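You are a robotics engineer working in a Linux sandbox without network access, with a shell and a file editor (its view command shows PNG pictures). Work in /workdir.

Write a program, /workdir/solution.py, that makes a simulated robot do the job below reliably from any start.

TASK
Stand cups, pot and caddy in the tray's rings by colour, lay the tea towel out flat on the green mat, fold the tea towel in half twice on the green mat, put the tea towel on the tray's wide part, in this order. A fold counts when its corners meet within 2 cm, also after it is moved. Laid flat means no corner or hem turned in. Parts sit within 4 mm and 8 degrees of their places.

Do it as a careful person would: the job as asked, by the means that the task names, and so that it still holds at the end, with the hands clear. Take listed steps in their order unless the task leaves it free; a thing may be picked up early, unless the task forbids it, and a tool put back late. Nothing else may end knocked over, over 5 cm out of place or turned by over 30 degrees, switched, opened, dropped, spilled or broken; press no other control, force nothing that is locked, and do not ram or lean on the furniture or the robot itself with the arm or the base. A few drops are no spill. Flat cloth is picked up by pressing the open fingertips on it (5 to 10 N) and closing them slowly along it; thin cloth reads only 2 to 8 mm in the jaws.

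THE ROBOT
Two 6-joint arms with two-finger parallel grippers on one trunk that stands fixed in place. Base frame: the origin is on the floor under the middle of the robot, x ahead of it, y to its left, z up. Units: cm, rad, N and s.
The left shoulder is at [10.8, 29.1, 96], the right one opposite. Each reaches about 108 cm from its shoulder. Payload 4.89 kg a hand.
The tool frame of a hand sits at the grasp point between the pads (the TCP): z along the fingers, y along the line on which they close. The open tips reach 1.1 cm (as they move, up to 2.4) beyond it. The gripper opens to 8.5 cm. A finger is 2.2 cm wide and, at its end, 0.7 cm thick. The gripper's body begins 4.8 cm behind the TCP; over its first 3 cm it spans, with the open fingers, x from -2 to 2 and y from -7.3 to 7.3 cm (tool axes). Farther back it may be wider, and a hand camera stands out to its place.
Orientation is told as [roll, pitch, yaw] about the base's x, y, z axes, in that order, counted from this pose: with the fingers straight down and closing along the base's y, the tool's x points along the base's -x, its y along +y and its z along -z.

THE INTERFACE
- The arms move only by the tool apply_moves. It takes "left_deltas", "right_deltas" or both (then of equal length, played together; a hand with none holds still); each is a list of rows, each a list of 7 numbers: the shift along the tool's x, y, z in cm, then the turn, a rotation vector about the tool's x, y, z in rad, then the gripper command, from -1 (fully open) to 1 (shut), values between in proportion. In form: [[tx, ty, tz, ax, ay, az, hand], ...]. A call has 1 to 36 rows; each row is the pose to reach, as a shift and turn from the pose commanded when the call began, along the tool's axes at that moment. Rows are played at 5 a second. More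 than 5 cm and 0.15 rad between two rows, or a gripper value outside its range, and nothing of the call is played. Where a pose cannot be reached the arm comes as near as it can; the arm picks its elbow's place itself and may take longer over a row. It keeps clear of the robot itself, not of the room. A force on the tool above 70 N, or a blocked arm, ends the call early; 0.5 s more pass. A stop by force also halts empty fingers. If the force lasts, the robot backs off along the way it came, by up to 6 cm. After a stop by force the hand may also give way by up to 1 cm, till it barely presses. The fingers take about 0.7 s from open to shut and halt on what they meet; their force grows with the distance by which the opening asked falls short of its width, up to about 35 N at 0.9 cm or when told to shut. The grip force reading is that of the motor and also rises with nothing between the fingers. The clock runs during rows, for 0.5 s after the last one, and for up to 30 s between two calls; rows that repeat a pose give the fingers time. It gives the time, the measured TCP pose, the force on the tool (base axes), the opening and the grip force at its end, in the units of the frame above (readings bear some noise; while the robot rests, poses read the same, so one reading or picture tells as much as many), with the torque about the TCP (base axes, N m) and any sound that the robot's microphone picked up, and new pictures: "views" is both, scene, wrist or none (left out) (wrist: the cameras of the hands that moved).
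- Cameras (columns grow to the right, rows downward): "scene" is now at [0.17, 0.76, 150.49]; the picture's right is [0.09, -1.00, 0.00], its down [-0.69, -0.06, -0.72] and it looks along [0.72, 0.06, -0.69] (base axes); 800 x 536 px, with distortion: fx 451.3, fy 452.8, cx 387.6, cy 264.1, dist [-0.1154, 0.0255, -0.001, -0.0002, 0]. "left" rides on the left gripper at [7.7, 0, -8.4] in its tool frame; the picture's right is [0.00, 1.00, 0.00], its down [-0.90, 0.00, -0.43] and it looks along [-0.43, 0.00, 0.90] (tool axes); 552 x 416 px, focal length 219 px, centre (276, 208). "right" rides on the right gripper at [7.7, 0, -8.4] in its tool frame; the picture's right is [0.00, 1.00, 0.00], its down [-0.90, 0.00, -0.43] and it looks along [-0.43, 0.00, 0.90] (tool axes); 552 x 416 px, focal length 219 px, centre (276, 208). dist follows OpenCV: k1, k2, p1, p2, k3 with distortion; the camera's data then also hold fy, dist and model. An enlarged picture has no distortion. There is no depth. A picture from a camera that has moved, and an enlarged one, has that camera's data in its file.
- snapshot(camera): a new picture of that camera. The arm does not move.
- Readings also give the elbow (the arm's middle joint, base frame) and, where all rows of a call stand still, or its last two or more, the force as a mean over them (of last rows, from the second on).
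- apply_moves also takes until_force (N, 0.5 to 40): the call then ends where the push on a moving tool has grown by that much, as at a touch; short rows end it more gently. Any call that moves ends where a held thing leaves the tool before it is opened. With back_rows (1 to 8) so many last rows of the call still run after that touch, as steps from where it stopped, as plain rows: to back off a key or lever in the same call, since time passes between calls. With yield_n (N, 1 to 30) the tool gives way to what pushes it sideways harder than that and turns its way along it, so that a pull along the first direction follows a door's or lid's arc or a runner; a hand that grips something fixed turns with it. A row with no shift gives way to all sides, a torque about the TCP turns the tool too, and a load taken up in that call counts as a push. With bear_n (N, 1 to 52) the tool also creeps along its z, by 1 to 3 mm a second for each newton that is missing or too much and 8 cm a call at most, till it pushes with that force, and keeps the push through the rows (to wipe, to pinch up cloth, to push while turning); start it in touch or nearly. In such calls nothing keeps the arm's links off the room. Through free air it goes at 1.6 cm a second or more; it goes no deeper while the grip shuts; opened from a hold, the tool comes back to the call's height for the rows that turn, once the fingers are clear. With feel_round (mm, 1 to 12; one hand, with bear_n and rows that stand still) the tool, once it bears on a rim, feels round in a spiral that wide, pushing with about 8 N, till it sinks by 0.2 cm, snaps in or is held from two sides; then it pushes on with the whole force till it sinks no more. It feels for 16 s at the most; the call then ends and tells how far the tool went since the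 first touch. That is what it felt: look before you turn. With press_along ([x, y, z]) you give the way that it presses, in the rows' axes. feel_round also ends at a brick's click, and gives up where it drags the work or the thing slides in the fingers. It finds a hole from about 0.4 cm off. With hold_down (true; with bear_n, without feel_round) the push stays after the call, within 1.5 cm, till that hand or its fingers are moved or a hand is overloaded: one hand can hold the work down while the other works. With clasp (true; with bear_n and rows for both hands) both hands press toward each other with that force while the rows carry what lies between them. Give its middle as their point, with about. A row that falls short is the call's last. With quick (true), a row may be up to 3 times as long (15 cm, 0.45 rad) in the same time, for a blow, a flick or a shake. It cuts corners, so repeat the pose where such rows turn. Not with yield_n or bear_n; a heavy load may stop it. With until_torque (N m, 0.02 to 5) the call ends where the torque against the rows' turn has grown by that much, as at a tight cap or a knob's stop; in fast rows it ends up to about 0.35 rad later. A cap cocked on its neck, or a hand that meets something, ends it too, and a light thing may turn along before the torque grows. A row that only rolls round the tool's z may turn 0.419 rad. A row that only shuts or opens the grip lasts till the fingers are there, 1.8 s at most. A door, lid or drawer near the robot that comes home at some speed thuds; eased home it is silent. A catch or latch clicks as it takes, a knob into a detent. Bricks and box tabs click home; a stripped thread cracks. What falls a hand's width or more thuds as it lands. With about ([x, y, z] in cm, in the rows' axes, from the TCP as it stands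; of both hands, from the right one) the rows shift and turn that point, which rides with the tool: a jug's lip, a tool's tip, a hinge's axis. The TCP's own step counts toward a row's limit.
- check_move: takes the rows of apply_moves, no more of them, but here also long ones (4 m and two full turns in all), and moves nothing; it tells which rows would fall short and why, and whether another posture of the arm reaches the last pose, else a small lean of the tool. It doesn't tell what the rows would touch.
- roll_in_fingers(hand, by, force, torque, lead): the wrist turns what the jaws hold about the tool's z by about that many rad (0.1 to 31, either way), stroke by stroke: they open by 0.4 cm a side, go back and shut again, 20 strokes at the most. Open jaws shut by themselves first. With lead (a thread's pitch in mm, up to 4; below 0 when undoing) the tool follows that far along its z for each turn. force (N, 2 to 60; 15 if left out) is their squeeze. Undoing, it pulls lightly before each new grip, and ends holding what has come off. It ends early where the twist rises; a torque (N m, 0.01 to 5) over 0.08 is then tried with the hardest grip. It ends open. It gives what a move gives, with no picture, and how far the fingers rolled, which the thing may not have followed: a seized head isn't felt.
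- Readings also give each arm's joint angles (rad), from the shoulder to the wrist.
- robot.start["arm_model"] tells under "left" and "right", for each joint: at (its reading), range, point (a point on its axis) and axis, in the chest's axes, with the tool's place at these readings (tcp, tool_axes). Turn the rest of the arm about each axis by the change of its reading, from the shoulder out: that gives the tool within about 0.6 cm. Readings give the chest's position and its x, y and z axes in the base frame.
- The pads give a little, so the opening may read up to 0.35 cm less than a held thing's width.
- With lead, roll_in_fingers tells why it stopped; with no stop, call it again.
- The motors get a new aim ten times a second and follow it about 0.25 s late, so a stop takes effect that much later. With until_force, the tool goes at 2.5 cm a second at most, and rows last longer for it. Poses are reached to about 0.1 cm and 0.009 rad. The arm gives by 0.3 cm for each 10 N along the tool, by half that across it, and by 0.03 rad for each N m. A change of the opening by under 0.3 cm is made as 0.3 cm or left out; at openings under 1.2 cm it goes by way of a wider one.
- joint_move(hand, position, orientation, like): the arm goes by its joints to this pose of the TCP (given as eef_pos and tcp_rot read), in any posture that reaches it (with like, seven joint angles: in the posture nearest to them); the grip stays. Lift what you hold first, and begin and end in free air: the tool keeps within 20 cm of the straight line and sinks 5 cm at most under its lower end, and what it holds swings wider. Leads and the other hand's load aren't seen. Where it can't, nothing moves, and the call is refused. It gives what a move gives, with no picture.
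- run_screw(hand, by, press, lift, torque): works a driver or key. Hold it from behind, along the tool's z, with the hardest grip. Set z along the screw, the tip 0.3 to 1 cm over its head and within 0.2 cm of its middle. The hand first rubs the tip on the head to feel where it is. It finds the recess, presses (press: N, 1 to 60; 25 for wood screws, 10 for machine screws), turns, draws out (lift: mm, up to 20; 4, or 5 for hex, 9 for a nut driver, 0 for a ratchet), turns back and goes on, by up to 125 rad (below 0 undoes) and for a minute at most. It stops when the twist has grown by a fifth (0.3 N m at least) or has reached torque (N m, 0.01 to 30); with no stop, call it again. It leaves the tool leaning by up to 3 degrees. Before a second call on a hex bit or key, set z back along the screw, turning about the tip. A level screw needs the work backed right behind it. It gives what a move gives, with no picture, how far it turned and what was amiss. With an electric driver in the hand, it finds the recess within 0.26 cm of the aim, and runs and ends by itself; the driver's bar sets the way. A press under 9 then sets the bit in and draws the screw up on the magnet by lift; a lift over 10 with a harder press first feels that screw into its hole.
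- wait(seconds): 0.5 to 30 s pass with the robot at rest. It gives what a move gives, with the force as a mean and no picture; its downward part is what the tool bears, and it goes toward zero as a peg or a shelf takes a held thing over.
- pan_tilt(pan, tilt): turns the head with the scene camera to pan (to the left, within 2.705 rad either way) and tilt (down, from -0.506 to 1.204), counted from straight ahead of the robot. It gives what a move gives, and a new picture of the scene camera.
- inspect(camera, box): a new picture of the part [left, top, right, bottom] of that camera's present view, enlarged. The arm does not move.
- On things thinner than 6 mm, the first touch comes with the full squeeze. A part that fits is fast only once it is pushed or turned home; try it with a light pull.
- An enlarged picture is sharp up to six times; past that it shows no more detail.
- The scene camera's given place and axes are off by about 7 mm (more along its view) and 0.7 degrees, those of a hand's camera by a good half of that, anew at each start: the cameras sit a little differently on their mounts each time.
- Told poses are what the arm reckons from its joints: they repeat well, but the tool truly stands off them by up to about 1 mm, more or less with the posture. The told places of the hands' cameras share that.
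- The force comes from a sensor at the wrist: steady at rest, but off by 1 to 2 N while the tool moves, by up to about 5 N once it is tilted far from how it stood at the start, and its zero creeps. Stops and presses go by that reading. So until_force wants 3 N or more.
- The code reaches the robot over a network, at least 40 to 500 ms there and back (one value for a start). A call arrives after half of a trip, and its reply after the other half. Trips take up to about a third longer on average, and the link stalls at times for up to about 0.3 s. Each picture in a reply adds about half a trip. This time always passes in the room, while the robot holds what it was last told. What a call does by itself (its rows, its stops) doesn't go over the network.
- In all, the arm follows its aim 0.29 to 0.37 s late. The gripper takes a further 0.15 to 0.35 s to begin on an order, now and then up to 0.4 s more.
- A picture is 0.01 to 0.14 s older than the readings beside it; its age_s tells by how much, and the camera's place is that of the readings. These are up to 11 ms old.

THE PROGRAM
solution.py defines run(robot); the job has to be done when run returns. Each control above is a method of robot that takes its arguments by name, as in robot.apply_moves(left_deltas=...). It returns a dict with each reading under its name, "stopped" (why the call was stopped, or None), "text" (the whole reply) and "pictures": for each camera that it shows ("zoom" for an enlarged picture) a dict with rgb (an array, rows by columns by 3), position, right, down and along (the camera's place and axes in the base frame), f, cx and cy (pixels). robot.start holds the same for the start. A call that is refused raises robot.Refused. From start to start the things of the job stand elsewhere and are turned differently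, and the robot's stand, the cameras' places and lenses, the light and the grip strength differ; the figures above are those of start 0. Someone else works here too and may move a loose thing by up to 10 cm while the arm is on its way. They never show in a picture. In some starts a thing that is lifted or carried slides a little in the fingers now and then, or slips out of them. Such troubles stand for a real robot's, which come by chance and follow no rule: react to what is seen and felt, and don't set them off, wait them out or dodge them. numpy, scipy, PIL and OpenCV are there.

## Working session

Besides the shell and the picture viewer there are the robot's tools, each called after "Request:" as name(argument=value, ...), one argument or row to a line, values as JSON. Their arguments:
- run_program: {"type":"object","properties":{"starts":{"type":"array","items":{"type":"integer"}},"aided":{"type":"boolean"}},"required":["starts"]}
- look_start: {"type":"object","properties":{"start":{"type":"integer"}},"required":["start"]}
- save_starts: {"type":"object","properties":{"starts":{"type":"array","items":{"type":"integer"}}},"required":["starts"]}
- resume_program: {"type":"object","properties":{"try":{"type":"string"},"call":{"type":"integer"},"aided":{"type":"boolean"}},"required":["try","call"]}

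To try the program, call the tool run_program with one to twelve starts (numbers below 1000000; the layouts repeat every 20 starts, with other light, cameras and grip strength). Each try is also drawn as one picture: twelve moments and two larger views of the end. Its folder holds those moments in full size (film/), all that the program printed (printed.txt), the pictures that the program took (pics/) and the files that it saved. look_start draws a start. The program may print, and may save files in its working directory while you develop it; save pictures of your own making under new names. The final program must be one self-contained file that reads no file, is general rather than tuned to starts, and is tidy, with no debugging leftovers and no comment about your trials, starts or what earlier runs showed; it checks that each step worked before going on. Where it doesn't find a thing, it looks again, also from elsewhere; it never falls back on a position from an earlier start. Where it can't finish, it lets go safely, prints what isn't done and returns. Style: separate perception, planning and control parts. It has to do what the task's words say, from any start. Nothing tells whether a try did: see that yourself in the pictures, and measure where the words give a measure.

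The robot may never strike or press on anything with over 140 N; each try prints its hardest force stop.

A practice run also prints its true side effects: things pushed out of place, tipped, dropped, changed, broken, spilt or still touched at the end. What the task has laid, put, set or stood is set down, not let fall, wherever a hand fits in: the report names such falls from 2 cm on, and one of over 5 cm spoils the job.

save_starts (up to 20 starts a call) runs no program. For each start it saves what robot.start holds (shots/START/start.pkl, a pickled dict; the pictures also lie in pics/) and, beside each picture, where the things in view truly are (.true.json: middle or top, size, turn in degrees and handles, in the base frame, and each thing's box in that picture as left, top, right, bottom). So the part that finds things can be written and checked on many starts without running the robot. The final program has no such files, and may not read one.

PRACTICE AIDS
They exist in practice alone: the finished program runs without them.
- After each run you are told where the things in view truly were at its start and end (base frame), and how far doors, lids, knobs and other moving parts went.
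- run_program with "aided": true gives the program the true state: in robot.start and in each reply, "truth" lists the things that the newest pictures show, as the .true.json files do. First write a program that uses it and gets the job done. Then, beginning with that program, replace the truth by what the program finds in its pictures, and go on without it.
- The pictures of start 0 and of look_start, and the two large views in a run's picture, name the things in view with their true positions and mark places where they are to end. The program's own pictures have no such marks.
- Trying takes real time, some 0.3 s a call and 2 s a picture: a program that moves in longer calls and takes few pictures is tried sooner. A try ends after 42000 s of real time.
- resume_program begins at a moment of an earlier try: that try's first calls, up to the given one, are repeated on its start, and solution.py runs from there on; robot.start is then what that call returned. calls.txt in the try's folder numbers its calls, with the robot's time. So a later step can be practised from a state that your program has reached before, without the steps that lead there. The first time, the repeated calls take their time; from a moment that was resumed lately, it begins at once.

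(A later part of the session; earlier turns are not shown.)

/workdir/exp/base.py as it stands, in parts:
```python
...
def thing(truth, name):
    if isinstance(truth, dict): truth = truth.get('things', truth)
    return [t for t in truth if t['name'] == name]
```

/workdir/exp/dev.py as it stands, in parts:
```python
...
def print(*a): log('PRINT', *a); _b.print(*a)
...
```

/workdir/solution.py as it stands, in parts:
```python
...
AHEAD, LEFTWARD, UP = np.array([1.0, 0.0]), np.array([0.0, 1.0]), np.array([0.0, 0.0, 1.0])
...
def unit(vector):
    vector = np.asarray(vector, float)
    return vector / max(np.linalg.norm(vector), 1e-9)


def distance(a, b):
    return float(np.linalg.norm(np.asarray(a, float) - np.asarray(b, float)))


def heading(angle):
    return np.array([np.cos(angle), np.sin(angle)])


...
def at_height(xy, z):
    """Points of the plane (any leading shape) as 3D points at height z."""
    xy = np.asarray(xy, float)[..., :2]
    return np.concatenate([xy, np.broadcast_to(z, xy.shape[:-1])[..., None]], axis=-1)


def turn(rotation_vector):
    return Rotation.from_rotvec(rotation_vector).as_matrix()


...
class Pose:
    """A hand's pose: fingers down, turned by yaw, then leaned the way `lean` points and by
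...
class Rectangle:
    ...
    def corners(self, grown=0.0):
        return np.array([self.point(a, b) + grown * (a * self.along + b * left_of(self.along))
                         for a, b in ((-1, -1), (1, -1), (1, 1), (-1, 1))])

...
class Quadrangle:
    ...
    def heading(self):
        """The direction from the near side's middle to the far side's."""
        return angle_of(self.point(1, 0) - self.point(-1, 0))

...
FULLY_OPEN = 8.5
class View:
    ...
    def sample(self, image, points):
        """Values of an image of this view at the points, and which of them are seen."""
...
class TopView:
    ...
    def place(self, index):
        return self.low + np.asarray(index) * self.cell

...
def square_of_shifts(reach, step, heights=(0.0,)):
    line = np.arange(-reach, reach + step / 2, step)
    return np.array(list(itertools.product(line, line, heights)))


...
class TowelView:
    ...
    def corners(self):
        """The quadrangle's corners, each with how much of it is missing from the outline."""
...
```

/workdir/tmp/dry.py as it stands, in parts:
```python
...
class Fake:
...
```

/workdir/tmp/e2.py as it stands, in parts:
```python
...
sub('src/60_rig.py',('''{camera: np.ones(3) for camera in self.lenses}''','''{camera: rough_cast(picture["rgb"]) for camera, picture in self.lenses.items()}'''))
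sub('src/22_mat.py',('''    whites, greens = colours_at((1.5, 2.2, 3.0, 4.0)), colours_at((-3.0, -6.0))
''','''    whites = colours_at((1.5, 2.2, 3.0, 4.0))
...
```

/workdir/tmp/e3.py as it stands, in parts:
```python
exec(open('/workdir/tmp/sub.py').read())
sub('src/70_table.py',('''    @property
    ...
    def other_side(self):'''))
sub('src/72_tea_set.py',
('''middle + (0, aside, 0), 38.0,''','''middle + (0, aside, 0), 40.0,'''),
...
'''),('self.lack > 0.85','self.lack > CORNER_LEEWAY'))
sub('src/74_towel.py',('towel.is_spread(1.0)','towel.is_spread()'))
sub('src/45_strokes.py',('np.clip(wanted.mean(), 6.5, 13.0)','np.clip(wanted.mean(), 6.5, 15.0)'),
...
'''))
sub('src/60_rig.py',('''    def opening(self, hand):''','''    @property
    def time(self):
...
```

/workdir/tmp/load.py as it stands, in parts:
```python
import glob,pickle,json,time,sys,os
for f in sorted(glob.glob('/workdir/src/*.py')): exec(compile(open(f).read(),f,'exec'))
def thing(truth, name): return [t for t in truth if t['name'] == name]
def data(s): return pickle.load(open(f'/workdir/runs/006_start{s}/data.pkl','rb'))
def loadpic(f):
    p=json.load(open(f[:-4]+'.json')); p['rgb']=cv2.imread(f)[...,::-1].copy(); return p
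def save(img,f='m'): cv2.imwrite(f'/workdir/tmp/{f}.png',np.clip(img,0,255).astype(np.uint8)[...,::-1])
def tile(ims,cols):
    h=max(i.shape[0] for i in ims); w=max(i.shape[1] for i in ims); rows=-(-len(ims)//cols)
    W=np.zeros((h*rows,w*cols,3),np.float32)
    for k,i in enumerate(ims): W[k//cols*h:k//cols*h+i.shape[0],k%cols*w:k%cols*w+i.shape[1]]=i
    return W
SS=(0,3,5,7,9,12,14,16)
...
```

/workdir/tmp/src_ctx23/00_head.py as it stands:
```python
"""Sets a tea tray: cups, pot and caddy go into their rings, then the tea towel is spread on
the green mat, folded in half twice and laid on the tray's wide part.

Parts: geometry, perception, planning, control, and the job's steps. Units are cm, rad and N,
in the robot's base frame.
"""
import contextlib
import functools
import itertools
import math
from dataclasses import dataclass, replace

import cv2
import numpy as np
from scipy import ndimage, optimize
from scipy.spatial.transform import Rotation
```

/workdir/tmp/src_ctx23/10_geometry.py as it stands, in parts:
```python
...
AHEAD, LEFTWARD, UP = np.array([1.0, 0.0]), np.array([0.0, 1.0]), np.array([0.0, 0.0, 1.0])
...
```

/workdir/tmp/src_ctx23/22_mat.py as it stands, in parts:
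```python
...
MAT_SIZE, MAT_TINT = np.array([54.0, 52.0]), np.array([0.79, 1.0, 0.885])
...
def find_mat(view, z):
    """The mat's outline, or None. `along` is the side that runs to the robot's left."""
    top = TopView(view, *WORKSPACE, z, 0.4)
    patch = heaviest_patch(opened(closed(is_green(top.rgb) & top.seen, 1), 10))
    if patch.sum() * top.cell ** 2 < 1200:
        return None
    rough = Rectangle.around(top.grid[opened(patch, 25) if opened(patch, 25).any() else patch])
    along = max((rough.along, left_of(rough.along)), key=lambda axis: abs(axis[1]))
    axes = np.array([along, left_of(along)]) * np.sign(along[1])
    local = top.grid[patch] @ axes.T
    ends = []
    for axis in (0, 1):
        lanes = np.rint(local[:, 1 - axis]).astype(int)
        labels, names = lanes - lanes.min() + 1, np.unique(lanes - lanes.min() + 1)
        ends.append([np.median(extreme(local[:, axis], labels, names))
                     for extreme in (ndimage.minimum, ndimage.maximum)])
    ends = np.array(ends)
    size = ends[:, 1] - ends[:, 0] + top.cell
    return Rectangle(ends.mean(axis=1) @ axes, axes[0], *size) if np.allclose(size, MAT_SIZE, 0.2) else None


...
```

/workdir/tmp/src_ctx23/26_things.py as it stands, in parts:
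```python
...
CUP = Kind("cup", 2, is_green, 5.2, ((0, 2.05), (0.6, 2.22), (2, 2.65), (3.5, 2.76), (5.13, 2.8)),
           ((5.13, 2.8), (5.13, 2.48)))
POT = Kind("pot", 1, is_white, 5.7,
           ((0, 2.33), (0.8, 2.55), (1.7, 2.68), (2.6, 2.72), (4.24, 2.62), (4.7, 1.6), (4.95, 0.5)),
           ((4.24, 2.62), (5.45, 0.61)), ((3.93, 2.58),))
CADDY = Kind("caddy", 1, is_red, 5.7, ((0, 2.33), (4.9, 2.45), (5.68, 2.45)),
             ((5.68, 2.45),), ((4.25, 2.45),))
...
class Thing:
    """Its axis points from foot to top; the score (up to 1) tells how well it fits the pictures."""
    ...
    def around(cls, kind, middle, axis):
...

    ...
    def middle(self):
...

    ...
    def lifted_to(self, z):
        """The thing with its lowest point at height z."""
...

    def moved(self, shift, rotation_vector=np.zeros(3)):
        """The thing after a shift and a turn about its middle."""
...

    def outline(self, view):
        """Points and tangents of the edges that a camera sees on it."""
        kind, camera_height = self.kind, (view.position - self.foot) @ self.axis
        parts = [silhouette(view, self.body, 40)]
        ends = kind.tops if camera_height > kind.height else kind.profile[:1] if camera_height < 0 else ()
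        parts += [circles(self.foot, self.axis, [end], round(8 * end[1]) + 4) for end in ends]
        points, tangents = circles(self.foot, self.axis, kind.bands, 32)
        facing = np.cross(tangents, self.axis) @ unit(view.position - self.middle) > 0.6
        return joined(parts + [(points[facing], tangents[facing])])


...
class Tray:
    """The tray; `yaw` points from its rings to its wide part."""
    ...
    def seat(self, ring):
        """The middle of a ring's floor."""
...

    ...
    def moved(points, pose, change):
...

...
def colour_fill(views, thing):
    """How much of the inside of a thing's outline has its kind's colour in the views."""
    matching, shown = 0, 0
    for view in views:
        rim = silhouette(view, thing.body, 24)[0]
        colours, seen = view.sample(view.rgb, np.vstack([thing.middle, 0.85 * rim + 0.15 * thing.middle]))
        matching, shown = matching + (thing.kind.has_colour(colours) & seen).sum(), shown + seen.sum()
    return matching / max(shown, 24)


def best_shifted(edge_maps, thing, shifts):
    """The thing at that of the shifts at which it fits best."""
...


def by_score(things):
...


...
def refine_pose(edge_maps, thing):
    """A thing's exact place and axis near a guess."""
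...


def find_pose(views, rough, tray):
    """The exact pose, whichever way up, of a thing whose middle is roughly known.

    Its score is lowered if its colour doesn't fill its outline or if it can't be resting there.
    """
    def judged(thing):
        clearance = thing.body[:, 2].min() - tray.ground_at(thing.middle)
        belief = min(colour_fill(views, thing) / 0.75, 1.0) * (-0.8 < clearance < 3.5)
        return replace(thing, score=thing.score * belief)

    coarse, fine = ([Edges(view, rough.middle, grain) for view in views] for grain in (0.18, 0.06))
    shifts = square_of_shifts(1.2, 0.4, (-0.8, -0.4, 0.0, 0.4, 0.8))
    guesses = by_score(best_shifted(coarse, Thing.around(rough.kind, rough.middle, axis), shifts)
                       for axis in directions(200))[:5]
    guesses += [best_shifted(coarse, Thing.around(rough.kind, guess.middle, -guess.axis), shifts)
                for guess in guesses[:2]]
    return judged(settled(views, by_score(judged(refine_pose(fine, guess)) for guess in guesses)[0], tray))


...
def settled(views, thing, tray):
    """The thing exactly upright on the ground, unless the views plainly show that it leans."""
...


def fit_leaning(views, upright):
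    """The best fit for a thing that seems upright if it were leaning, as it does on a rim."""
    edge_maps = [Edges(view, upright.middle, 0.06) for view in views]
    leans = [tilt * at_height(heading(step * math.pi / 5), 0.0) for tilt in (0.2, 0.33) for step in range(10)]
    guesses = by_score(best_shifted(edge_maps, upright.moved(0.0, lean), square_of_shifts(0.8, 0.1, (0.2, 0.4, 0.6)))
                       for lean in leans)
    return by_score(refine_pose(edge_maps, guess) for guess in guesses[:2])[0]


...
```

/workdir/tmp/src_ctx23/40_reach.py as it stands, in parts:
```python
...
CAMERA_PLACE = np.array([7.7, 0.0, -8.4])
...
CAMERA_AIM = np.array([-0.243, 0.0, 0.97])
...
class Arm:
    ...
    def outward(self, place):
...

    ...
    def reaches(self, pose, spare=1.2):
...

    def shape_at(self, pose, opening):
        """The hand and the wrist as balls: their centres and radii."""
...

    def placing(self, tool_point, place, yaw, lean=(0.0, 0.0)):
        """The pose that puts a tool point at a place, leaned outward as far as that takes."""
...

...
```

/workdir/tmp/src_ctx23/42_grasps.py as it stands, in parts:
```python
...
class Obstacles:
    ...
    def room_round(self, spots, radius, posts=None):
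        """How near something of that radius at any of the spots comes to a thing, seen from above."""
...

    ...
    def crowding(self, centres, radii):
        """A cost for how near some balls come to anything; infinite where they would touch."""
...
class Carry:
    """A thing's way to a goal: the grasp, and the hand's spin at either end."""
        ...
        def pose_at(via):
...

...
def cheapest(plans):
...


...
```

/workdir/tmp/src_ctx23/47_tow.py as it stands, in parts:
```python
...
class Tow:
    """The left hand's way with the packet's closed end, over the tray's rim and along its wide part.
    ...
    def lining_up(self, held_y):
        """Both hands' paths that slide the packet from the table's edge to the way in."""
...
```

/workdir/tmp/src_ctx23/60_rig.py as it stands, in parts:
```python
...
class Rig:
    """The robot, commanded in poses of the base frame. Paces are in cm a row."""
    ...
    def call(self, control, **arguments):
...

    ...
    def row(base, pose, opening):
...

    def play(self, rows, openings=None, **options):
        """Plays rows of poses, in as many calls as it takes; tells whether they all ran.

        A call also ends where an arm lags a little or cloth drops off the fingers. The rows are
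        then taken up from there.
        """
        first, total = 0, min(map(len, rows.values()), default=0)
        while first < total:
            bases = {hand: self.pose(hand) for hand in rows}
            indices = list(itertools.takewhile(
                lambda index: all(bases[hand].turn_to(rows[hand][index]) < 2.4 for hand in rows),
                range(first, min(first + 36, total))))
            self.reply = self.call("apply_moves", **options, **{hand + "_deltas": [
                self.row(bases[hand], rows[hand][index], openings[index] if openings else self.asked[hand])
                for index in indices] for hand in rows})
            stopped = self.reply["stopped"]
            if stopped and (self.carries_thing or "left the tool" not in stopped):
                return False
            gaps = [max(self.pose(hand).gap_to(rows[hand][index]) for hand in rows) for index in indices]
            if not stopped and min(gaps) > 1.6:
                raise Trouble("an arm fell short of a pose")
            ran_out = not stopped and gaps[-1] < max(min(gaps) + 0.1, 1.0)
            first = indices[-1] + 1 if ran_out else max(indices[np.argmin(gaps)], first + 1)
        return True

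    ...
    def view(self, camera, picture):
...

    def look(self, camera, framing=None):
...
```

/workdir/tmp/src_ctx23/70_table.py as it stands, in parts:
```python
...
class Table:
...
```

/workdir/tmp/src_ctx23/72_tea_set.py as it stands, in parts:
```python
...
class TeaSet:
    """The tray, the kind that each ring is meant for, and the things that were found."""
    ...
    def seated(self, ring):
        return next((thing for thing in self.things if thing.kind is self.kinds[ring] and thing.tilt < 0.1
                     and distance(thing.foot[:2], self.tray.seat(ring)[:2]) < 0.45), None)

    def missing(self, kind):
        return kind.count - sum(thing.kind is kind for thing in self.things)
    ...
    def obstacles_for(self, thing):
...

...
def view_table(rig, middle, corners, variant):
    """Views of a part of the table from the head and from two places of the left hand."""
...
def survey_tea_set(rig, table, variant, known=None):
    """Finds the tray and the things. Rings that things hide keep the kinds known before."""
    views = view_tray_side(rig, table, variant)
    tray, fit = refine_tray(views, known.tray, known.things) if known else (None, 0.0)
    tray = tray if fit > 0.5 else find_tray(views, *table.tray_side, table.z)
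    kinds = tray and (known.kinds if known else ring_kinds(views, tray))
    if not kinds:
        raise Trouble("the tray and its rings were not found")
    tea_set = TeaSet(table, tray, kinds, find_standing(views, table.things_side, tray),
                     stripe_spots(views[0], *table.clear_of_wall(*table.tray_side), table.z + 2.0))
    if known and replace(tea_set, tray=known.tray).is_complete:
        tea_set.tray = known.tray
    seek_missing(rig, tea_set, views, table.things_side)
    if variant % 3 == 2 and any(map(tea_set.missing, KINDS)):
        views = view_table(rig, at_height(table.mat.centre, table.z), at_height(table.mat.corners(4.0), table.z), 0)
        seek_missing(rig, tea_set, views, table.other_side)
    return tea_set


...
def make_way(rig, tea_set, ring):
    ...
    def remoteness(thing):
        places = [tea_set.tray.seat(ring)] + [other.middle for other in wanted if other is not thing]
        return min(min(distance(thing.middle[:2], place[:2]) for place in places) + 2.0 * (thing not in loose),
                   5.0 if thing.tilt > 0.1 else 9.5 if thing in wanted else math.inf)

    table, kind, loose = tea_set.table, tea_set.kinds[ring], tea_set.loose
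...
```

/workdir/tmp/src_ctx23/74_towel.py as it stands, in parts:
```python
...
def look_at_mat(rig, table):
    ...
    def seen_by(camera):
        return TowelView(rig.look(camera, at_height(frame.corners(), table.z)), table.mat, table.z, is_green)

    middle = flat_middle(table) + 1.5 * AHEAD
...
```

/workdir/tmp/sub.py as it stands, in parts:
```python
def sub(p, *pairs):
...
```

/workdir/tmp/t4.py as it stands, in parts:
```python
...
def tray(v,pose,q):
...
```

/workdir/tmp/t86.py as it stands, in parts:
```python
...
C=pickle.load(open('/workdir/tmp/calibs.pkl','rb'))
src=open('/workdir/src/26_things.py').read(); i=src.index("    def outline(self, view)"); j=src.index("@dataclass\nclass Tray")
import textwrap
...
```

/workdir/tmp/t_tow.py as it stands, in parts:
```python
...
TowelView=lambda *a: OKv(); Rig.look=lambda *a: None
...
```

```bash
cd /workdir && sed -n 1,94p src/40_reach.py; cat src/42_grasps.py; cat src/47_tow.py; sed -n 60,110p src/46_tracks.py
```

```text
# ======================================================================================
# Planning: what the arms reach, and the hand's shape
# ======================================================================================

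HANDS = ("left", "right")
CAMERA_PLACE = np.array([7.7, 0.0, -8.4])
CAMERA_AXES = np.array([[0.0, 1.0, 0.0], [-0.903, 0.0, -0.43], [-0.43, 0.0, 0.903]])
CAMERA_AIM = np.array([-0.243, 0.0, 0.97])
FINGER_HALF_WIDTH, FINGER_THICKNESS = 1.1, 0.75
NEAREST_TIP_X = 46.0  # any nearer, and a hand that points ahead has its wrist at the trunk


class Trouble(Exception):
    """A step cannot go on as it was planned."""


class Arm:
    """Which poses one arm can take, from the robot's description of its joints."""

    def __init__(self, start, hand):
        model = start["arm_model"][hand]
        points, axes = np.array(model["point"], float), np.array(model["axis"], float)
        tcp, fingers = np.array(model["tcp"], float), np.array(model["tool_axes"][2], float)
        links = np.diff(points[[1, 3, 4]], axis=0)
        self.base = points[0] + start["chest position"]
        self.span = np.linalg.norm(np.cross(links, axes[1]), axis=1).sum()
        self.wrist_length = abs((points[6] - points[5]) @ axes[5])
        self.hand_length = (tcp - points[5]) @ fingers
        self.side_offset = (tcp - self.hand_length * fingers - points[0]) @ axes[1]
        self.roll_limit = model["range"][6][1] - 0.15
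        self.turns_yaw = np.array([axes[0, 2], 0, 0, 0, 0, 0, axes[6, 2]])

    def rough_yaw(self, joint_angles):
        """The hand's yaw with its whole turns, which the orientation alone doesn't tell."""
        return float(self.turns_yaw @ joint_angles)

    def outward(self, place):
        return unit(place[:2] - self.base[:2])

    def wrist_at(self, pose):
        """Where the forearm meets the wrist, and the azimuth at which the arm reaches out."""
        fingers = pose.axes[:, 2]
        wrist = pose.position - self.hand_length * fingers
        offset = wrist - self.base
        azimuth = angle_of(offset) - math.asin(self.side_offset / max(math.hypot(*offset[:2]), 20))
        return wrist - self.wrist_length * unit(np.cross(fingers, hinge_at(azimuth))), azimuth

    def reaches(self, pose, spare=1.2):
        forearm_end, azimuth = self.wrist_at(pose)
        stretch = np.linalg.norm(np.cross(forearm_end - self.base, hinge_at(azimuth)))
        return stretch < self.span - spare and abs(pose.yaw - azimuth) < self.roll_limit

    def shape_at(self, pose, opening):
        """The hand and the wrist as balls: their centres and radii."""
        (centres, radii), (forearm_end, azimuth) = hand_shape(opening), self.wrist_at(pose)
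        housing = forearm_end - np.outer((0.0, self.side_offset), hinge_at(azimuth))
        return np.vstack([pose.place_of(centres), housing]), np.r_[radii, 6.0, 6.0]

    def placing(self, tool_point, place, yaw, lean=(0.0, 0.0)):
        """The pose that puts a tool point at a place, leaned outward as far as that takes."""
        for extra in np.arange(0.0, 1.2, 0.04):
            pose = Pose.placing(tool_point, place, yaw, lean + extra * self.outward(place))
            if self.reaches(pose):
                return pose
        raise Trouble(f"{np.round(place)} is out of reach")

    def eased(self, pose):
        """The pose itself or, if it is a little too far, leaned outward about the fingertips."""
        if self.reaches(pose, 0.7):
            return pose
        return self.placing(SHUT_TIP, pose.place_of(SHUT_TIP), pose.yaw, pose.lean)

    def viewpoint(self, target, standoff, yaw=0.0, tilt=0.0, lean=(0.0, 0.0)):
        """A pose from which the hand's camera has the target in view, clear of the fingers."""
        return self.placing(CAMERA_PLACE + standoff * CAMERA_AIM, target, yaw, tilt * heading(yaw) + lean)


def hinge_at(azimuth):
    """The direction of the shoulder's and the elbow's axes."""
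    return at_height(left_of(heading(azimuth)), 0.0)


def tip_reach(opening):
    """How far the fingertips stand out beyond the TCP."""
    return math.sqrt(5.7 ** 2 - (opening / 2 - 0.5) ** 2) - 3.3


SHUT_TIP = tip_reach(0.0) * UP


@functools.lru_cache
def hand_shape(opening):


# ======================================================================================
# Planning: how to carry a round thing
# ======================================================================================

PAD_POINT = np.array([0.0, 0.0, 0.9])
CARRY_HEIGHT = 7.2
PICK_GAP, RELEASE_GAP, SQUEEZE = 1.6, 0.6, 0.7


@dataclass
class Grasp:
    """How a thing sits in the jaws: its middle in tool axes, and the angle about the closing line
    by which the fingers lean from its axis."""
    middle: np.ndarray
    lean: float

    @classmethod
    def planned(cls, kind, lean, shallow):
        """Pads at about half height, with the fingertips well above the thing's foot."""
        sine, cosine = math.sin(lean), math.cos(lean)
        above_middle = 1.95 + cosine + FINGER_HALF_WIDTH * abs(sine) - kind.height / 2
        return cls(PAD_POINT + shallow * UP + above_middle * np.array([sine, 0.0, cosine]), lean)

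    @classmethod
    def seen(cls, thing, pose):
        x, _, z = -thing.axis @ pose.axes
        return cls((thing.middle - pose.position) @ pose.axes, math.atan2(x, z))

    def held(self, kind, pose):
        """The thing that a hand at this pose holds."""
        return Thing.around(kind, pose.place_of(self.middle),
                            -pose.axes @ (math.sin(self.lean), 0.0, math.cos(self.lean)))

    def pose(self, thing, spin):
        """The pose of a hand that holds the thing; spin is its yaw, were the thing upright."""
        axes = turn(thing.tilt * unit(np.cross(UP, thing.axis))) @ Pose(UP, spin, self.lean * heading(spin)).axes
        return Pose.from_axes(thing.middle - axes @ self.middle, axes, spin)


def drawn_up(pose, height):
    """The pose raised in the plane of its jaws, so that they slide off what is between them."""
    way = UP - pose.axes[2, 1] * pose.axes[:, 1]
    return pose.shifted(height * way / way[2])


class Obstacles:
    """The tray, the things and the heaped towel; the window sill beyond farthest_x, and whatever
    may stand on the table beyond farthest_y."""

    def __init__(self, tray, things, towel_spots, farthest_x, farthest_y):
        self.tray, self.farthest_x, self.farthest_y = tray, farthest_x, farthest_y
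        self.posts = np.array([[*(thing.middle + step * thing.axis)[:2], thing.kind.radius, thing.top_z]
                               for thing in things for step in (-1.6, 1.6)]).reshape(-1, 4)
        self.soft_posts = np.array([[*spot, 1.5, tray.table_z + 5.0]
                                    for spot in towel_spots]).reshape(-1, 4)

    @staticmethod
    def room(aside, above):
        return np.hypot(np.maximum(aside, 0), np.maximum(above, 0)) + np.minimum(
            np.maximum(aside, above), 0)

    def room_to_posts(self, posts, centres, radii):
        aside = np.linalg.norm(centres[:, None, :2] - posts[:, :2], axis=2) - posts[:, 2]
        room = self.room(aside, centres[:, 2:] - posts[:, 3]) - np.reshape(radii, (-1, 1))
        return room.min(initial=math.inf)

    def room_round(self, spots, radius, posts=None):
        """How near something of that radius at any of the spots comes to a thing, seen from above."""
        return self.room_to_posts(self.posts if posts is None else posts,
                                  at_height(np.atleast_2d(spots), 0.0), radius)

    def carried(self, thing):
        """The thing at the height at which it is carried over them."""
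        return thing.lifted_to(self.tray.table_z + CARRY_HEIGHT)

    def room_for_hand(self, pose, opening):
        centres, radii = hand_shape(opening)
        return self.room_to_posts(self.posts, pose.place_of(centres), radii)

    def leave_room_for(self, pinch):
        """Whether a hand that pinches cloth is clear of the things and of the tray's walls."""
        return (self.tray.room_to_walls(pinch.spot) > pinch.opening / 2 + 1.3
                and self.room_for_hand(pinch.pose, pinch.opening) > 0.5)

    def crowding(self, centres, radii):
        """A cost for how near some balls come to anything; infinite where they would touch."""
        heights = centres[:, 2] - self.tray.table_z
        to_walls = self.room(self.tray.room_to_walls(centres), heights - Tray.HEIGHT)
        to_ground = heights - Tray.FLOOR * (self.tray.footprint.margin(centres) > 0)
        to_sill = self.room(self.farthest_x - centres[:, 0], 15.0 - heights)
        to_beyond = self.room(self.farthest_y - centres[:, 1], heights - 13.0)
        to_flats = (np.min([to_walls, to_ground, to_sill, to_beyond], axis=0) - radii).min()
        to_things = self.room_to_posts(self.posts, centres, radii)
        if min(to_things, to_flats) < 0.25:
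            return math.inf
        return (0.5 / min(to_things, 1.8) + 0.1 / min(to_flats, 0.6)
                + 0.15 * max(0.0, -self.room_to_posts(self.soft_posts, centres, radii)))


@dataclass
class Carry:
    """A thing's way to a goal: the grasp, and the hand's spin at either end."""
    thing: Thing
    goal: Thing
    obstacles: Obstacles
    grasp: Grasp
    pick_spin: float
    goal_spin: float
    cost: float = 0.0

    @property
    def way_back(self):
        return Carry(self.goal, self.thing, self.obstacles, self.grasp, self.goal_spin, self.pick_spin)

    def path(self, arm):
        """The hand's poses from over the thing's place to over its goal, round the other things."""
        def pose_at(via):
            share = distance(first, via) / max(distance(first, via) + distance(via, last), 1.0)
            return start.toward(end, share).shifted(at_height(via - first - share * (last - first), 0.0))

        def cost(via):
            spots, pose = np.vstack([np.linspace(first, via, 16), np.linspace(via, last, 16)]), pose_at(via)
            overlap = max(0.0, 0.5 - self.obstacles.room_round(spots, self.thing.kind.radius))
            free = arm.reaches(pose) and self.obstacles.crowding(*arm.shape_at(pose, FULLY_OPEN)) < math.inf
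            return distance(first, via) + distance(via, last) + 12.0 * overlap + 100.0 * (not free)

        start, end = (self.grasp.pose(self.obstacles.carried(thing), spin)
                      for thing, spin in ((self.thing, self.pick_spin), (self.goal, self.goal_spin)))
        first, last = self.thing.middle[:2], self.goal.middle[:2]
        return [start, pose_at(min((first + last) / 2 + square_of_shifts(18.0, 3.0)[:, :2], key=cost)), end]


def spin_costs(arm, grasp, thing, gap, obstacles):
    """The spins with which a hand can have that grasp on a thing and lift it, each with its cost."""
    rise = obstacles.carried(thing).foot[2] - thing.foot[2]
    for spin in np.arange(-20, 21) * math.pi / 20 + math.remainder(angle_of(thing.axis), math.pi / 20):
        pose = grasp.pose(thing, spin)
        lean, roll = np.linalg.norm(pose.lean), abs(pose.axes[2, 1])
        if lean < 1.15 and roll < 0.6 and all(arm.reaches(drawn_up(pose, z), 1.5) for z in (0.0, rise)):
            cost = obstacles.crowding(*arm.shape_at(pose, 2 * thing.kind.radius + gap))
            if cost < math.inf:
                yield spin, cost + 0.6 * lean ** 2 + roll + 0.04 * abs(spin)


def plan_carry(arm, thing, goal, obstacles):
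    """The cheapest way to bring a thing to a goal, or None."""
    def least_cost(lean, shallow):
        return 0.5 * shallow + 0.6 * sum((abs(lean) - end.tilt) ** 2 for end in (thing, goal))

    if obstacles.room_round(goal.middle, thing.kind.radius) < 0.0:
        return None
    best = None
    for lean, shallow in sorted(itertools.product(np.arange(-2.6, 2.61, 0.1), (0.0, 0.6)),
                                key=lambda pair: least_cost(*pair)):
        if least_cost(lean, shallow) > (best.cost - 0.9 if best else 2.5):
            break
        grasp = Grasp.planned(thing.kind, lean, shallow)
        ends = itertools.product(spin_costs(arm, grasp, thing, PICK_GAP, obstacles),
                                 spin_costs(arm, grasp, goal, RELEASE_GAP, obstacles))
        best = cheapest([best] + [
            Carry(thing, goal, obstacles, grasp, first, last, 0.5 * shallow + a + b + 0.06 * abs(first - last))
            for (first, a), (last, b) in ends])
    return best


def cheapest(plans):
    return min(filter(None, plans), key=lambda plan: plan.cost, default=None)


def close_viewpoints(arm, thing, obstacles):
    """Up to three poses that show a thing from close by, each from another side."""
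    poses = []
    for yaw in (-1.2, 0.0, 1.2):
        options = (arm.viewpoint(thing.middle, 24.0, yaw, 0.1, lean * AHEAD) for lean in (0.0, 0.3, 0.6))
        with contextlib.suppress(Trouble):
            poses += itertools.islice((pose for pose in options if obstacles.crowding(
                *arm.shape_at(pose, FULLY_OPEN)) < math.inf), 1)
    return poses


def plan_aside(arm, thing, spots, obstacles):
    """A way to stand a thing on the freest of some spots, or None. If the hand can't stand it up
    in one go, it lays it there with its foot pointing away, as it can take it best."""
    spot = max(spots, key=lambda spot: min(10.0, obstacles.room_round(spot, 0.0),
                                           obstacles.room_round(spot, 0.0, obstacles.soft_posts)))
    standing, lying = (Thing.around(thing.kind, at_height(spot, 0.0), axis).lifted_to(obstacles.tray.table_z)
                       for axis in (UP, at_height(-arm.outward(spot), 0.0)))
    return plan_carry(arm, thing, standing, obstacles) or plan_carry(arm, thing, lying, obstacles)


def ring_order(arm, tray):
    """The rings along their row from the far end on, so that the hand needn't reach over any."""
    far_first = distance(tray.seat(0), arm.base) > distance(tray.seat(3), arm.base)
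    return (0, 1, 2, 3) if far_first else (3, 2, 1, 0)


# ======================================================================================
# Planning: towing the folded towel into the tray. It stays low, since hanging would fan it out.
# ======================================================================================

TIPS_TO_MIDDLE, TOW_HEIGHT = 7.4, 2.0


class Tow:
    """The left hand's way with the packet's closed end, over the tray's rim and along its wide part.

    The packet comes in from the mat's side or, if the wide part points ahead, from the near side,
    `askew` to it by a small angle. A frame of the packet has its x toward the open end.
    """

    def __init__(self, arms, obstacles, edge_x, askew, swing):
        self.arms, self.obstacles, self.edge_x = arms, obstacles, edge_x
        tray, place = obstacles.tray, obstacles.tray.wide_part
        self.way = rotated(place.along * np.sign(place.along @ (AHEAD + LEFTWARD)), askew)
        self.goal = np.array([*(place.centre + 0.4 * heading(tray.yaw)), angle_of(self.way) - math.pi])
        self.from_near_side = self.way[0] > self.way[1]
        self.first_x = distance(self.frame_before_tray(0.0)[:2], self.goal[:2]) - TIPS_TO_MIDDLE
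        self.grip = FaceGrip(tray.table_z, 0.0, swing, -1, self.goal)

    def frame_before_tray(self, aside):
        """A frame on the table that is clear of the tray and in reach of both hands; on the way in,
        or that far to the right of it."""
        abreast = self.goal[:2] - aside * left_of(self.way)
        if self.from_near_side:
            run = np.clip((abreast[0] - self.edge_x - 10.5) / self.way[0], 24.0, 28.0)
        else:
            run = np.clip((abreast[1] + 3.0) / self.way[1], 29.0, 46.0)
        return np.array([*(abreast - run * self.way), self.goal[2]])

    def suits(self, pose):
        return (self.arms["left"].reaches(pose) and self.obstacles.room_for_hand(pose, PARTED) > 1.5
                and pose.place_of(-24.0 * UP)[0] < self.obstacles.farthest_x - 6.0)

    def station(self, grip, x, height, best_pitch):
        """A station with shut jaws, and the pitch nearest to the best that arm and room allow."""
        for pitch in sorted(np.arange(0.9, 2.4, 0.05), key=lambda pitch: abs(pitch - best_pitch)):
            if self.suits(grip.pose(x, height, pitch, 0.0)):
                return x, height, pitch, 0.0
        raise Trouble("the tray's wide part is out of reach")

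    def lining_up(self, held_y):
        """Both hands' paths that slide the packet from the table's edge to the way in."""
        pivot = (self.edge_x + 16.0, held_y)
        asides = np.linspace(22.0, 0.0, 11) if self.from_near_side else [0.0]
        frames = [np.array([self.edge_x - 1.4 + TIPS_TO_MIDDLE, held_y, 0.0]),
                  *np.linspace((*pivot, 0.0), (*pivot, self.goal[2]), 9),
                  *map(self.frame_before_tray, asides)]
        grips = [replace(self.grip, frame=frame) for frame in frames]
        holding = [grip.pose(*self.station(grip, -TIPS_TO_MIDDLE, TOW_HEIGHT, 1.1)) for grip in grips]
        arm = self.arms["right"]
        for slant in np.arange(0.5, 1.0, 0.1):
            pressing = [fingertips_on(4.5 * AHEAD, self.grip.table_z + 0.3, math.pi / 2,
                                      slant * left_of(heading(frame[2])) @ arm.outward(frame),
                                      WIDE_OPENING).taken_along(frame) for frame in frames]
            if all(can_set_down(arm, pose) for pose in pressing):
                return {"left": holding, "right": pressing}
        raise Trouble("the place before the tray is out of reach")

    def towing(self):
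        """Stations from before the tray, over its rim, to where the packet lies in the middle."""
        return [self.station(self.grip, *station) for station in (
            (self.first_x - 0.5, 3.0, 1.1), (min(18.6, self.first_x - 1.5), 5.5, 1.2), (11.6, 5.5, 1.3),
            (6.6, 2.6, 1.55), (-3.4, 2.1, 1.55), (-6.0, TOW_HEIGHT, 1.55))]

    def letting_go(self):
        """Stations that open the jaws and wipe the held flap down with the trailing finger."""
        x, _, pitch, _ = self.towing()[-1]
        opened = self.station(self.grip, x - PARTED, 3.0, pitch)[2]
        last = self.station(self.grip, x - PARTED - 3.2, 3.0, 1.9)[2]
        shut, parted = np.array([x, TOW_HEIGHT, pitch, 0.0]), np.array([x, 2.6, opened, PARTED])
        trailing = [*(shut + share * (parted - shut) for share in (0.47, 0.47, 0.47, 0.65, 0.85, 1.0)),
                    *np.linspace(parted, (x - 2.6, 2.6, last, PARTED), 9),
                    *np.linspace((x - 2.9, 2.3, last, PARTED), (x - 3.4, 1.5, last, PARTED), 4)]
        return [(x - opening * math.sin(pitch), height - opening * math.cos(pitch), pitch, opening)
                for x, height, pitch, opening in trailing]


def plan_tow(arms, obstacles, edge_x, held_y):
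    """The tow within reach that is least askew and swings the hand least."""
    options = itertools.product((0.0, -0.05, 0.05, -0.1, 0.1, -0.14, 0.14), np.arange(0.0, 0.36, 0.05))
    for askew, swing in sorted(options, key=lambda option: 5.0 * abs(option[0]) + option[1]):
        tow = Tow(arms, obstacles, edge_x, askew, swing)
        with contextlib.suppress(Trouble):
            tow.lining_up(held_y)
            tow.letting_go()
            return tow
    raise Trouble("the tray's wide part is out of reach")
        tip = (x, self.lane, self.table_z + height)
        return Pose.from_axes(tip - axes @ (0.0, -self.side * opening / 2, tip_reach(opening)),
                              axes, level.yaw).taken_along(self.frame)


def grip_paths(grips, stations):
    """Each hand's poses at stations, whose x may be one for each hand."""
    return {hand: [grip.pose(np.broadcast_to(x, len(grips))[index], *rest)
                   for x, *rest in stations] for index, (hand, grip) in enumerate(grips.items())}


def plan_hem_grips(middle_y, span, table_z):
    """Grips of both hands on a near hem. The hands point a little toward each other, which keeps
    the elbows apart, and to the side on which the hem lies, which spares the wrists."""
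    return {hand: FaceGrip(table_z, middle_y + side * span / 2,
                           np.clip(middle_y / 42 - 0.22 * side, -0.22, 0.22), side)
            for hand, side in SIDE.items()}


def steepest_pitch(arms, grips, x, height, most):
    """How far, up to most, the hands can be pitched with their shut fingertips at a place."""
    for pitch in np.arange(most, math.pi / 2, -0.03):
        paths = grip_paths(grips, [(x, height, pitch, 0.0)])
        if all(arms[hand].reaches(paths[hand][0], 0.8) for hand in grips):
            return pitch
    return math.pi / 2


def hem_approach(edge_x, overhang, under, pitch):
    """Stations that bring the open jaws round the table's edge, the lower fingers passing beneath
    a hem that hangs there and that far under the table; that then lift the hem on those fingers;
    and that shut on it. Any slack left in it would be pinched into a pleat."""
    low = -overhang - 0.55 - (under + 0.3) * math.tan(pitch)
    around = [(-8.0, 13.0, 1.3), (-8.0, 5.0, 1.3), (-6.5, -2.0, 1.0), (-1.5, low + 0.4, pitch + 0.04)]
    lifting = [(under, low, pitch), (under, low + 1.0, pitch), (-0.2, -3.5, pitch + 0.02),
               (-1.8, -1.5, pitch + 0.06)]
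    around, lifting = ([(edge_x + x, *rest, FULLY_OPEN) for x, *rest in part]
                       for part in (around, lifting))
    shut = (edge_x - 1.4, 1.0, 0.65, 0.0)
    return around, lifting, [*np.linspace(lifting[-1], shut, 11)[1:], shut, shut, shut]


def hem_release(x, pitch, far_x):
    """Stations that open the jaws while the hands come upright; and that then wipe the held flap
    down with the near fingers, up to far_x."""
    shares_and_openings = [(0.0, 1.3)] * 3 + [(0.1, 1.8), (0.25, 2.4), (0.45, 3.0), (0.65, 3.6),
                                              (0.85, 4.2), (1.0, 4.5), (1.0, 4.5)]
    opening = [(x, 2.0, pitch + share * (math.pi / 2 - pitch), width)
               for share, width in shares_and_openings]
    return opening, [(far_x - back, height, math.pi / 2, 4.5)
                     for back, height in ((1.8, 1.5), (0.5, 1.0), (0.5, 0.4))]
```

```bash
cd /workdir && cat > tmp/e1.py <<'EOF'
exec(open('/workdir/tmp/sub.py').read())
sub('src/22_mat.py', ('''    return Rectangle(ends.mean(axis=1) @ axes, axes[0], *size) if np.allclose(size, MAT_SIZE, 0.2) else None
''', '''    mat = Rectangle(ends.mean(axis=1) @ axes, axes[0], *size)
    return mat if np.allclose(size, MAT_SIZE, 0.2) else None
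'''))
sub('src/26_things.py', ('''        ends = kind.tops if camera_height > kind.height else kind.profile[:1] if camera_height < 0 else ()
''', '''        ends = (kind.tops if camera_height > kind.height
                else kind.profile[:1] if camera_height < 0 else ())
'''), ('''        colours, seen = view.sample(view.rgb, np.vstack([thing.middle, 0.85 * rim + 0.15 * thing.middle]))
''', '''        spots = np.vstack([thing.middle, 0.85 * rim + 0.15 * thing.middle])
        colours, seen = view.sample(view.rgb, spots)
'''), ('''    return judged(settled(views, by_score(judged(refine_pose(fine, guess)) for guess in guesses)[0], tray))
''', '''    best = by_score(judged(refine_pose(fine, guess)) for guess in guesses)[0]
    return judged(settled(views, best, tray))
'''), ('''    leans = [tilt * at_height(heading(step * math.pi / 5), 0.0) for tilt in (0.2, 0.33) for step in range(10)]
    guesses = by_score(best_shifted(edge_maps, upright.moved(0.0, lean), square_of_shifts(0.8, 0.1, (0.2, 0.4, 0.6)))
                       for lean in leans)
''', '''    leans = [tilt * at_height(heading(step * math.pi / 5), 0.0)
             for tilt in (0.2, 0.33) for step in range(10)]
    shifts = square_of_shifts(0.8, 0.1, (0.2, 0.4, 0.6))
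    guesses = by_score(best_shifted(edge_maps, upright.moved(0.0, lean), shifts) for lean in leans)
'''))
sub('src/40_reach.py', ('''        return self.placing(CAMERA_PLACE + standoff * CAMERA_AIM, target, yaw, tilt * heading(yaw) + lean)
''', '''        aim = CAMERA_PLACE + standoff * CAMERA_AIM
        return self.placing(aim, target, yaw, tilt * heading(yaw) + lean)
'''))
sub('src/42_grasps.py', ('''        axes = turn(thing.tilt * unit(np.cross(UP, thing.axis))) @ Pose(UP, spin, self.lean * heading(spin)).axes
''', '''        tipping = turn(thing.tilt * unit(np.cross(UP, thing.axis)))
        axes = tipping @ Pose(UP, spin, self.lean * heading(spin)).axes
'''), ('''            spots, pose = np.vstack([np.linspace(first, via, 16), np.linspace(via, last, 16)]), pose_at(via)
            overlap = max(0.0, 0.5 - self.obstacles.room_round(spots, self.thing.kind.radius))
            free = arm.reaches(pose) and self.obstacles.crowding(*arm.shape_at(pose, FULLY_OPEN)) < math.inf
''', '''            spots = np.vstack([np.linspace(first, via, 16), np.linspace(via, last, 16)])
            overlap = max(0.0, 0.5 - self.obstacles.room_round(spots, self.thing.kind.radius))
            pose = pose_at(via)
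            free = (arm.reaches(pose)
                    and self.obstacles.crowding(*arm.shape_at(pose, FULLY_OPEN)) < math.inf)
'''), ('''        return [start, pose_at(min((first + last) / 2 + square_of_shifts(18.0, 3.0)[:, :2], key=cost)), end]
''', '''        vias = (first + last) / 2 + square_of_shifts(18.0, 3.0)[:, :2]
        return [start, pose_at(min(vias, key=cost)), end]
'''), ('''        best = cheapest([best] + [
            Carry(thing, goal, obstacles, grasp, first, last, 0.5 * shallow + a + b + 0.06 * abs(first - last))
            for (first, a), (last, b) in ends])
''', '''        best = cheapest([best] + [Carry(thing, goal, obstacles, grasp, first, last,
                                        0.5 * shallow + a + b + 0.06 * abs(first - last))
                                  for (first, a), (last, b) in ends])
'''), ('''    standing, lying = (Thing.around(thing.kind, at_height(spot, 0.0), axis).lifted_to(obstacles.tray.table_z)
                       for axis in (UP, at_height(-arm.outward(spot), 0.0)))
''', '''    standing, lying = (
        Thing.around(thing.kind, at_height(spot, 0.0), axis).lifted_to(obstacles.tray.table_z)
        for axis in (UP, at_height(-arm.outward(spot), 0.0)))
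'''))
sub('src/60_rig.py', ('''            self.reply = self.call("apply_moves", **options, **{hand + "_deltas": [
                self.row(bases[hand], rows[hand][index], openings[index] if openings else self.asked[hand])
                for index in indices] for hand in rows})
''', '''            deltas = {hand + "_deltas": [self.row(bases[hand], rows[hand][index],
                                                  openings[index] if openings else self.asked[hand])
                                         for index in indices] for hand in rows}
            self.reply = self.call("apply_moves", **deltas, **options)
'''))
sub('src/72_tea_set.py', ('''        return next((thing for thing in self.things if thing.kind is self.kinds[ring] and thing.tilt < 0.1
                     and distance(thing.foot[:2], self.tray.seat(ring)[:2]) < 0.45), None)
''', '''        return next((thing for thing in self.things
                     if thing.kind is self.kinds[ring] and thing.tilt < 0.1
                     and distance(thing.foot[:2], self.tray.seat(ring)[:2]) < 0.45), None)
'''), ('''        views = view_table(rig, at_height(table.mat.centre, table.z), at_height(table.mat.corners(4.0), table.z), 0)
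''', '''        views = view_table(rig, at_height(table.mat.centre, table.z),
                           at_height(table.mat.corners(4.0), table.z), 0)
'''), ('''        return min(min(distance(thing.middle[:2], place[:2]) for place in places) + 2.0 * (thing not in loose),
                   5.0 if thing.tilt > 0.1 else 9.5 if thing in wanted else math.inf)
''', '''        nearest = min(distance(thing.middle[:2], place[:2]) for place in places)
        return min(nearest + 2.0 * (thing not in loose),
                   5.0 if thing.tilt > 0.1 else 9.5 if thing in wanted else math.inf)
'''))
sub('src/74_towel.py', ('''        return TowelView(rig.look(camera, at_height(frame.corners(), table.z)), table.mat, table.z, is_green)
''', '''        view = rig.look(camera, at_height(frame.corners(), table.z))
        return TowelView(view, table.mat, table.z, is_green)
'''))
sub('src/00_head.py', ('import Rotation\n\n', 'import Rotation\n'))
EOF
python3 tmp/e1.py; ./build.sh; awk 'length>105' solution.py; sed -n 14,22p solution.py; cat tmp/t_tow.py
```

```text
3113 solution.py
import numpy as np
from scipy import ndimage, optimize
from scipy.spatial.transform import Rotation


# ======================================================================================
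# Geometry
# ======================================================================================

src=open('/workdir/tmp/dry.py').read().split('for L in (map')[0]; exec(src)
import time
class OKv: is_folded_to=lambda *a: True
TowelView=lambda *a: OKv(); Rig.look=lambda *a: None
rng=np.random.default_rng(int(os.environ.get('SEED',0))); PERT=float(os.environ.get('PERT',0))
for L in (map(int,sys.argv[1:]) if len(sys.argv)>1 else range(20)):
    st=pickle.load(open(f'/workdir/shots/{L}/start.pkl','rb')); T={t['name']:t for f in glob.glob(f'/workdir/shots/{L}/pics/*scene*.true.json') for t in json.load(open(f))['things']}
    mat=[t for n,t in T.items() if 'mat' in n][0]; tr=T['tea tray']; m=np.array(mat['top'][:2])
    table=Table(72.0,Rectangle(m,LEFTWARD,54,52),mat['top'][0]-29); tray=Tray(np.array(tr['centre'][:2]),math.radians(tr['yaw']),72.0)
    if PERT: tray=Tray(np.minimum(m+rng.uniform((6,49.5),(13.5,54.5)),(97.5,99)),rng.integers(4)*math.pi/2+rng.uniform(-.175,.175),72.0)
    ts=TeaSet(table,tray,[CUP,CUP,POT,CADDY],[],np.zeros((0,2))); ts.things=[Thing(k,tray.seat(i),UP) for i,k in enumerate(ts.kinds)]
    OB=ts.obstacles_for(None); y0=min(table.left_y-12.8,0)
    def grip_closed_end(rig,table,packet,sw):
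        g=FaceGrip(72.0,y0,sw,-1); take_hem(rig,{'left':g},hem_approach(table.edge_x,5.1,1.9,.33),85); f.report(''); return g
    class PK:
        class quadrangle: point=lambda *a: (60,y0)
    f=Fake(st); rig=Rig(f); f.r['right_ft_force']=[0,0,8]; print(L,np.round(tray.centre),round(math.degrees(tray.yaw)),end=' ')
    try:
        t0=time.time(); tow=plan_tow(rig.arms,OB,table.edge_x,y0); lu=tow.lining_up(y0)
        tips=np.array([p.place_of(SHUT_TIP) for p in lu['left']]); fine=np.concatenate([np.linspace(a,b,20) for a,b in zip(tips,tips[1:])])
        rt=np.array([p.place_of((0,s*4.4,tip_reach(8))) for p in lu['right'][1:] for s in (-1,1)])
        print(f"{time.time()-t0:.1f}s ask {math.degrees(math.remainder(tow.goal[2]-tray.yaw,math.pi/2)):.0f} sw {tow.grip.swing:.2f} rl {max(np.linalg.norm(p.lean) for p in lu['right']):.2f} tray-tip {-tray.footprint.margin(fine).max():.1f} edge {rt[:,0].min()-table.edge_x:.1f} p",np.round([s[2] for s in tow.towing()]+[tow.letting_go()[-1][2]],2)[[0,5,6]],end=' ')
        put_on_tray(rig,table,ts,PK); print(f.report(''))
    except Exception as e: print(repr(e),[x.name for x in traceback.extract_tb(e.__traceback__)])
```

```bash
cd /workdir && python3 tmp/t_tow.py | cut -c1-150; for s in 1 2 3 4 5 6; do SEED=$s PERT=1 python3 tmp/t_tow.py | grep -i "trouble" | cut -c1-200; done
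```

```text
0 [95. 38.] -90 0.0s ask -0 sw 0.00 rl 0.50 tray-tip 2.9 edge 1.6 p [1.1  1.75 2.  ] : t53 lean0.88 gap0 low0.6 room4.4 sill9.0
1 [89. 35.] -1 0.0s ask -0 sw 0.00 rl 0.50 tray-tip 15.2 edge 15.8 p [1.1  1.55 1.9 ] : t46 lean0.88 gap3 low0.7 room4.9 sill4.4
2 [95. 37.] -1 0.0s ask -0 sw 0.15 rl 0.50 tray-tip 16.5 edge 15.8 p [0.95 1.55 1.9 ] : t47 lean0.89 gap3 low0.7 room3.2 sill7.8
3 [90. 37.] 92 0.0s ask -0 sw 0.00 rl 0.49 tray-tip 6.2 edge 3.5 p [1.1 1.6 1.9] : t56 lean0.88 gap2 low0.6 room1.8 sill2.2
4 [97. 36.] 99 0.1s ask -0 sw 0.00 rl 0.70 tray-tip 5.0 edge 1.7 p [1.1 1.8 2.1] : t55 lean0.88 gap1 low0.6 room1.8 sill9.0
5 [93. 31.] 7 0.0s ask 0 sw 0.20 rl 0.60 tray-tip 12.8 edge 16.0 p [1.   1.55 1.9 ] : t47 lean0.89 gap3 low0.7 room2.7 sill8.0
6 [92. 31.] 1 0.0s ask -0 sw 0.10 rl 0.50 tray-tip 12.6 edge 16.0 p [1.05 1.55 1.9 ] : t46 lean0.88 gap3 low0.7 room3.8 sill8.6
7 [95. 31.] 3 0.0s ask -0 sw 0.25 rl 0.60 tray-tip 12.6 edge 16.0 p [1.   1.55 1.9 ] : t47 lean0.90 gap3 low0.7 room2.1 sill8.9
8 [95. 36.] -2 0.0s ask 0 sw 0.15 rl 0.50 tray-tip 16.7 edge 15.7 p [0.95 1.55 1.9 ] : t47 lean0.89 gap3 low0.7 room3.2 sill7.3
9 [94. 41.] 3 0.0s ask -0 sw 0.20 rl 0.50 tray-tip 18.2 edge 16.0 p [0.95 1.55 1.9 ] : t49 lean0.89 gap3 low0.7 room2.7 sill8.7
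10 [91. 41.] -1 0.0s ask -0 sw 0.00 rl 0.50 tray-tip 19.8 edge 15.8 p [0.95 1.55 1.9 ] : t48 lean0.88 gap3 low0.7 room4.9 sill7.6
11 [92. 37.] 4 0.0s ask -0 sw 0.15 rl 0.50 tray-tip 14.8 edge 16.0 p [1.05 1.55 1.9 ] : t49 lean0.89 gap3 low0.7 room3.2 sill4.1
12 [92. 35.] -174 0.0s ask 0 sw 0.00 rl 0.50 tray-tip 12.1 edge 16.0 p [1.1  1.55 1.9 ] : t43 lean0.88 gap3 low0.7 room10.1 sill12.8
13 [92. 35.] -3 0.0s ask 0 sw 0.05 rl 0.50 tray-tip 15.8 edge 15.5 p [1.05 1.55 1.9 ] : t46 lean0.88 gap3 low0.7 room4.4 sill7.4
14 [97. 34.] -172 0.0s ask 0 sw 0.05 rl 0.50 tray-tip 14.4 edge 16.0 p [1.   1.55 1.9 ] : t45 lean0.88 gap3 low0.7 room10.3 sill8.6
15 [92. 26.] 3 0.0s ask -0 sw 0.05 rl 0.50 tray-tip 8.1 edge 16.0 p [0.95 1.55 1.9 ] : t45 lean0.88 gap3 low0.7 room1.8 sill8.0
16 [92. 36.] 80 0.1s ask -0 sw 0.00 rl 0.79 tray-tip 5.9 edge 2.8 p [1.1  1.7  1.95] : t60 lean0.88 gap3 low0.5 room1.8 sill2.3
17 [96. 24.] -92 0.0s ask -0 sw 0.00 rl 0.50 tray-tip 6.4 edge 3.0 p [1.1  1.85 2.15] : t54 lean0.88 gap-0 low0.6 room3.7 sill5.8
18 [95. 31.] 1 0.0s ask -0 sw 0.25 rl 0.50 tray-tip 12.1 edge 16.0 p [1.1  1.55 1.9 ] : t47 lean0.90 gap3 low0.7 room2.1 sill9.1
19 [88. 36.] 4 0.0s ask -0 sw 0.00 rl 0.50 tray-tip 14.1 edge 16.0 p [1.1  1.55 1.9 ] : t48 lean0.88 gap3 low0.7 room4.7 sill4.3
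9 [95. 44.] 84 Trouble("the tray's wide part is out of reach") ['<module>', 'plan_tow']
10 [97. 42.] 90 Trouble("the tray's wide part is out of reach") ['<module>', 'plan_tow']
0 [98. 38.] 86 Trouble("the tray's wide part is out of reach") ['<module>', 'plan_tow']
```

```bash
cd /workdir && cat > tmp/t120.py <<'EOF'
src=open('/workdir/tmp/dry.py').read().split('for L in (map')[0]; exec(src)
import collections
st=pickle.load(open(f'/workdir/shots/0/start.pkl','rb')); rig=Rig(Fake(st))
for m,c,yaw in (((84,-10.2),(95,44),84),((84,-10.2),(97,42),90),((89,-15.2),(97.5,38),86),((84,-10.2),(97.5,44),80),((84,-10.2),(97.5,44),100),((89,-15.2),(97.5,39),80)):
    m=np.array(m); table=Table(72.0,Rectangle(m,LEFTWARD,54,52),m[0]-29); tray=Tray(np.array(c,float),math.radians(yaw),72.0)
    ts=TeaSet(table,tray,[CUP,CUP,POT,CADDY],[],np.zeros((0,2))); ts.things=[Thing(k,tray.seat(i),UP) for i,k in enumerate(ts.kinds)]
    OB=ts.obstacles_for(None); y0=min(table.left_y-12.8,0); why=collections.Counter()
    for askew,swing in itertools.product((0.0,-0.05,0.05,-0.1,0.1,-0.14,0.14),np.arange(0,0.36,0.05)):
        tow=Tow(rig.arms,OB,table.edge_x,askew,swing); r=[]
        for name,fn in (('line',lambda:tow.lining_up(y0)),('tow',tow.towing),('go',tow.letting_go)):
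            try: fn()
            except Trouble as e: r.append(name+':'+str(e)[4:14])
        why[tuple(r)]+=1
    print(c,yaw,dict(why))
EOF
python3 tmp/t120.py
```

```text
(95, 44) 84 {('line:place befo',): 56}
(97, 42) 90 {('line:place befo',): 56}
(97.5, 38) 86 {('line:place befo',): 48, (): 8}
(97.5, 44) 80 {('line:place befo',): 50, ('line:place befo', "go:tray's wid"): 6}
(97.5, 44) 100 {('line:place befo',): 56}
(97.5, 39) 80 {('line:place befo',): 54, ('line:place befo', "go:tray's wid"): 2}
```

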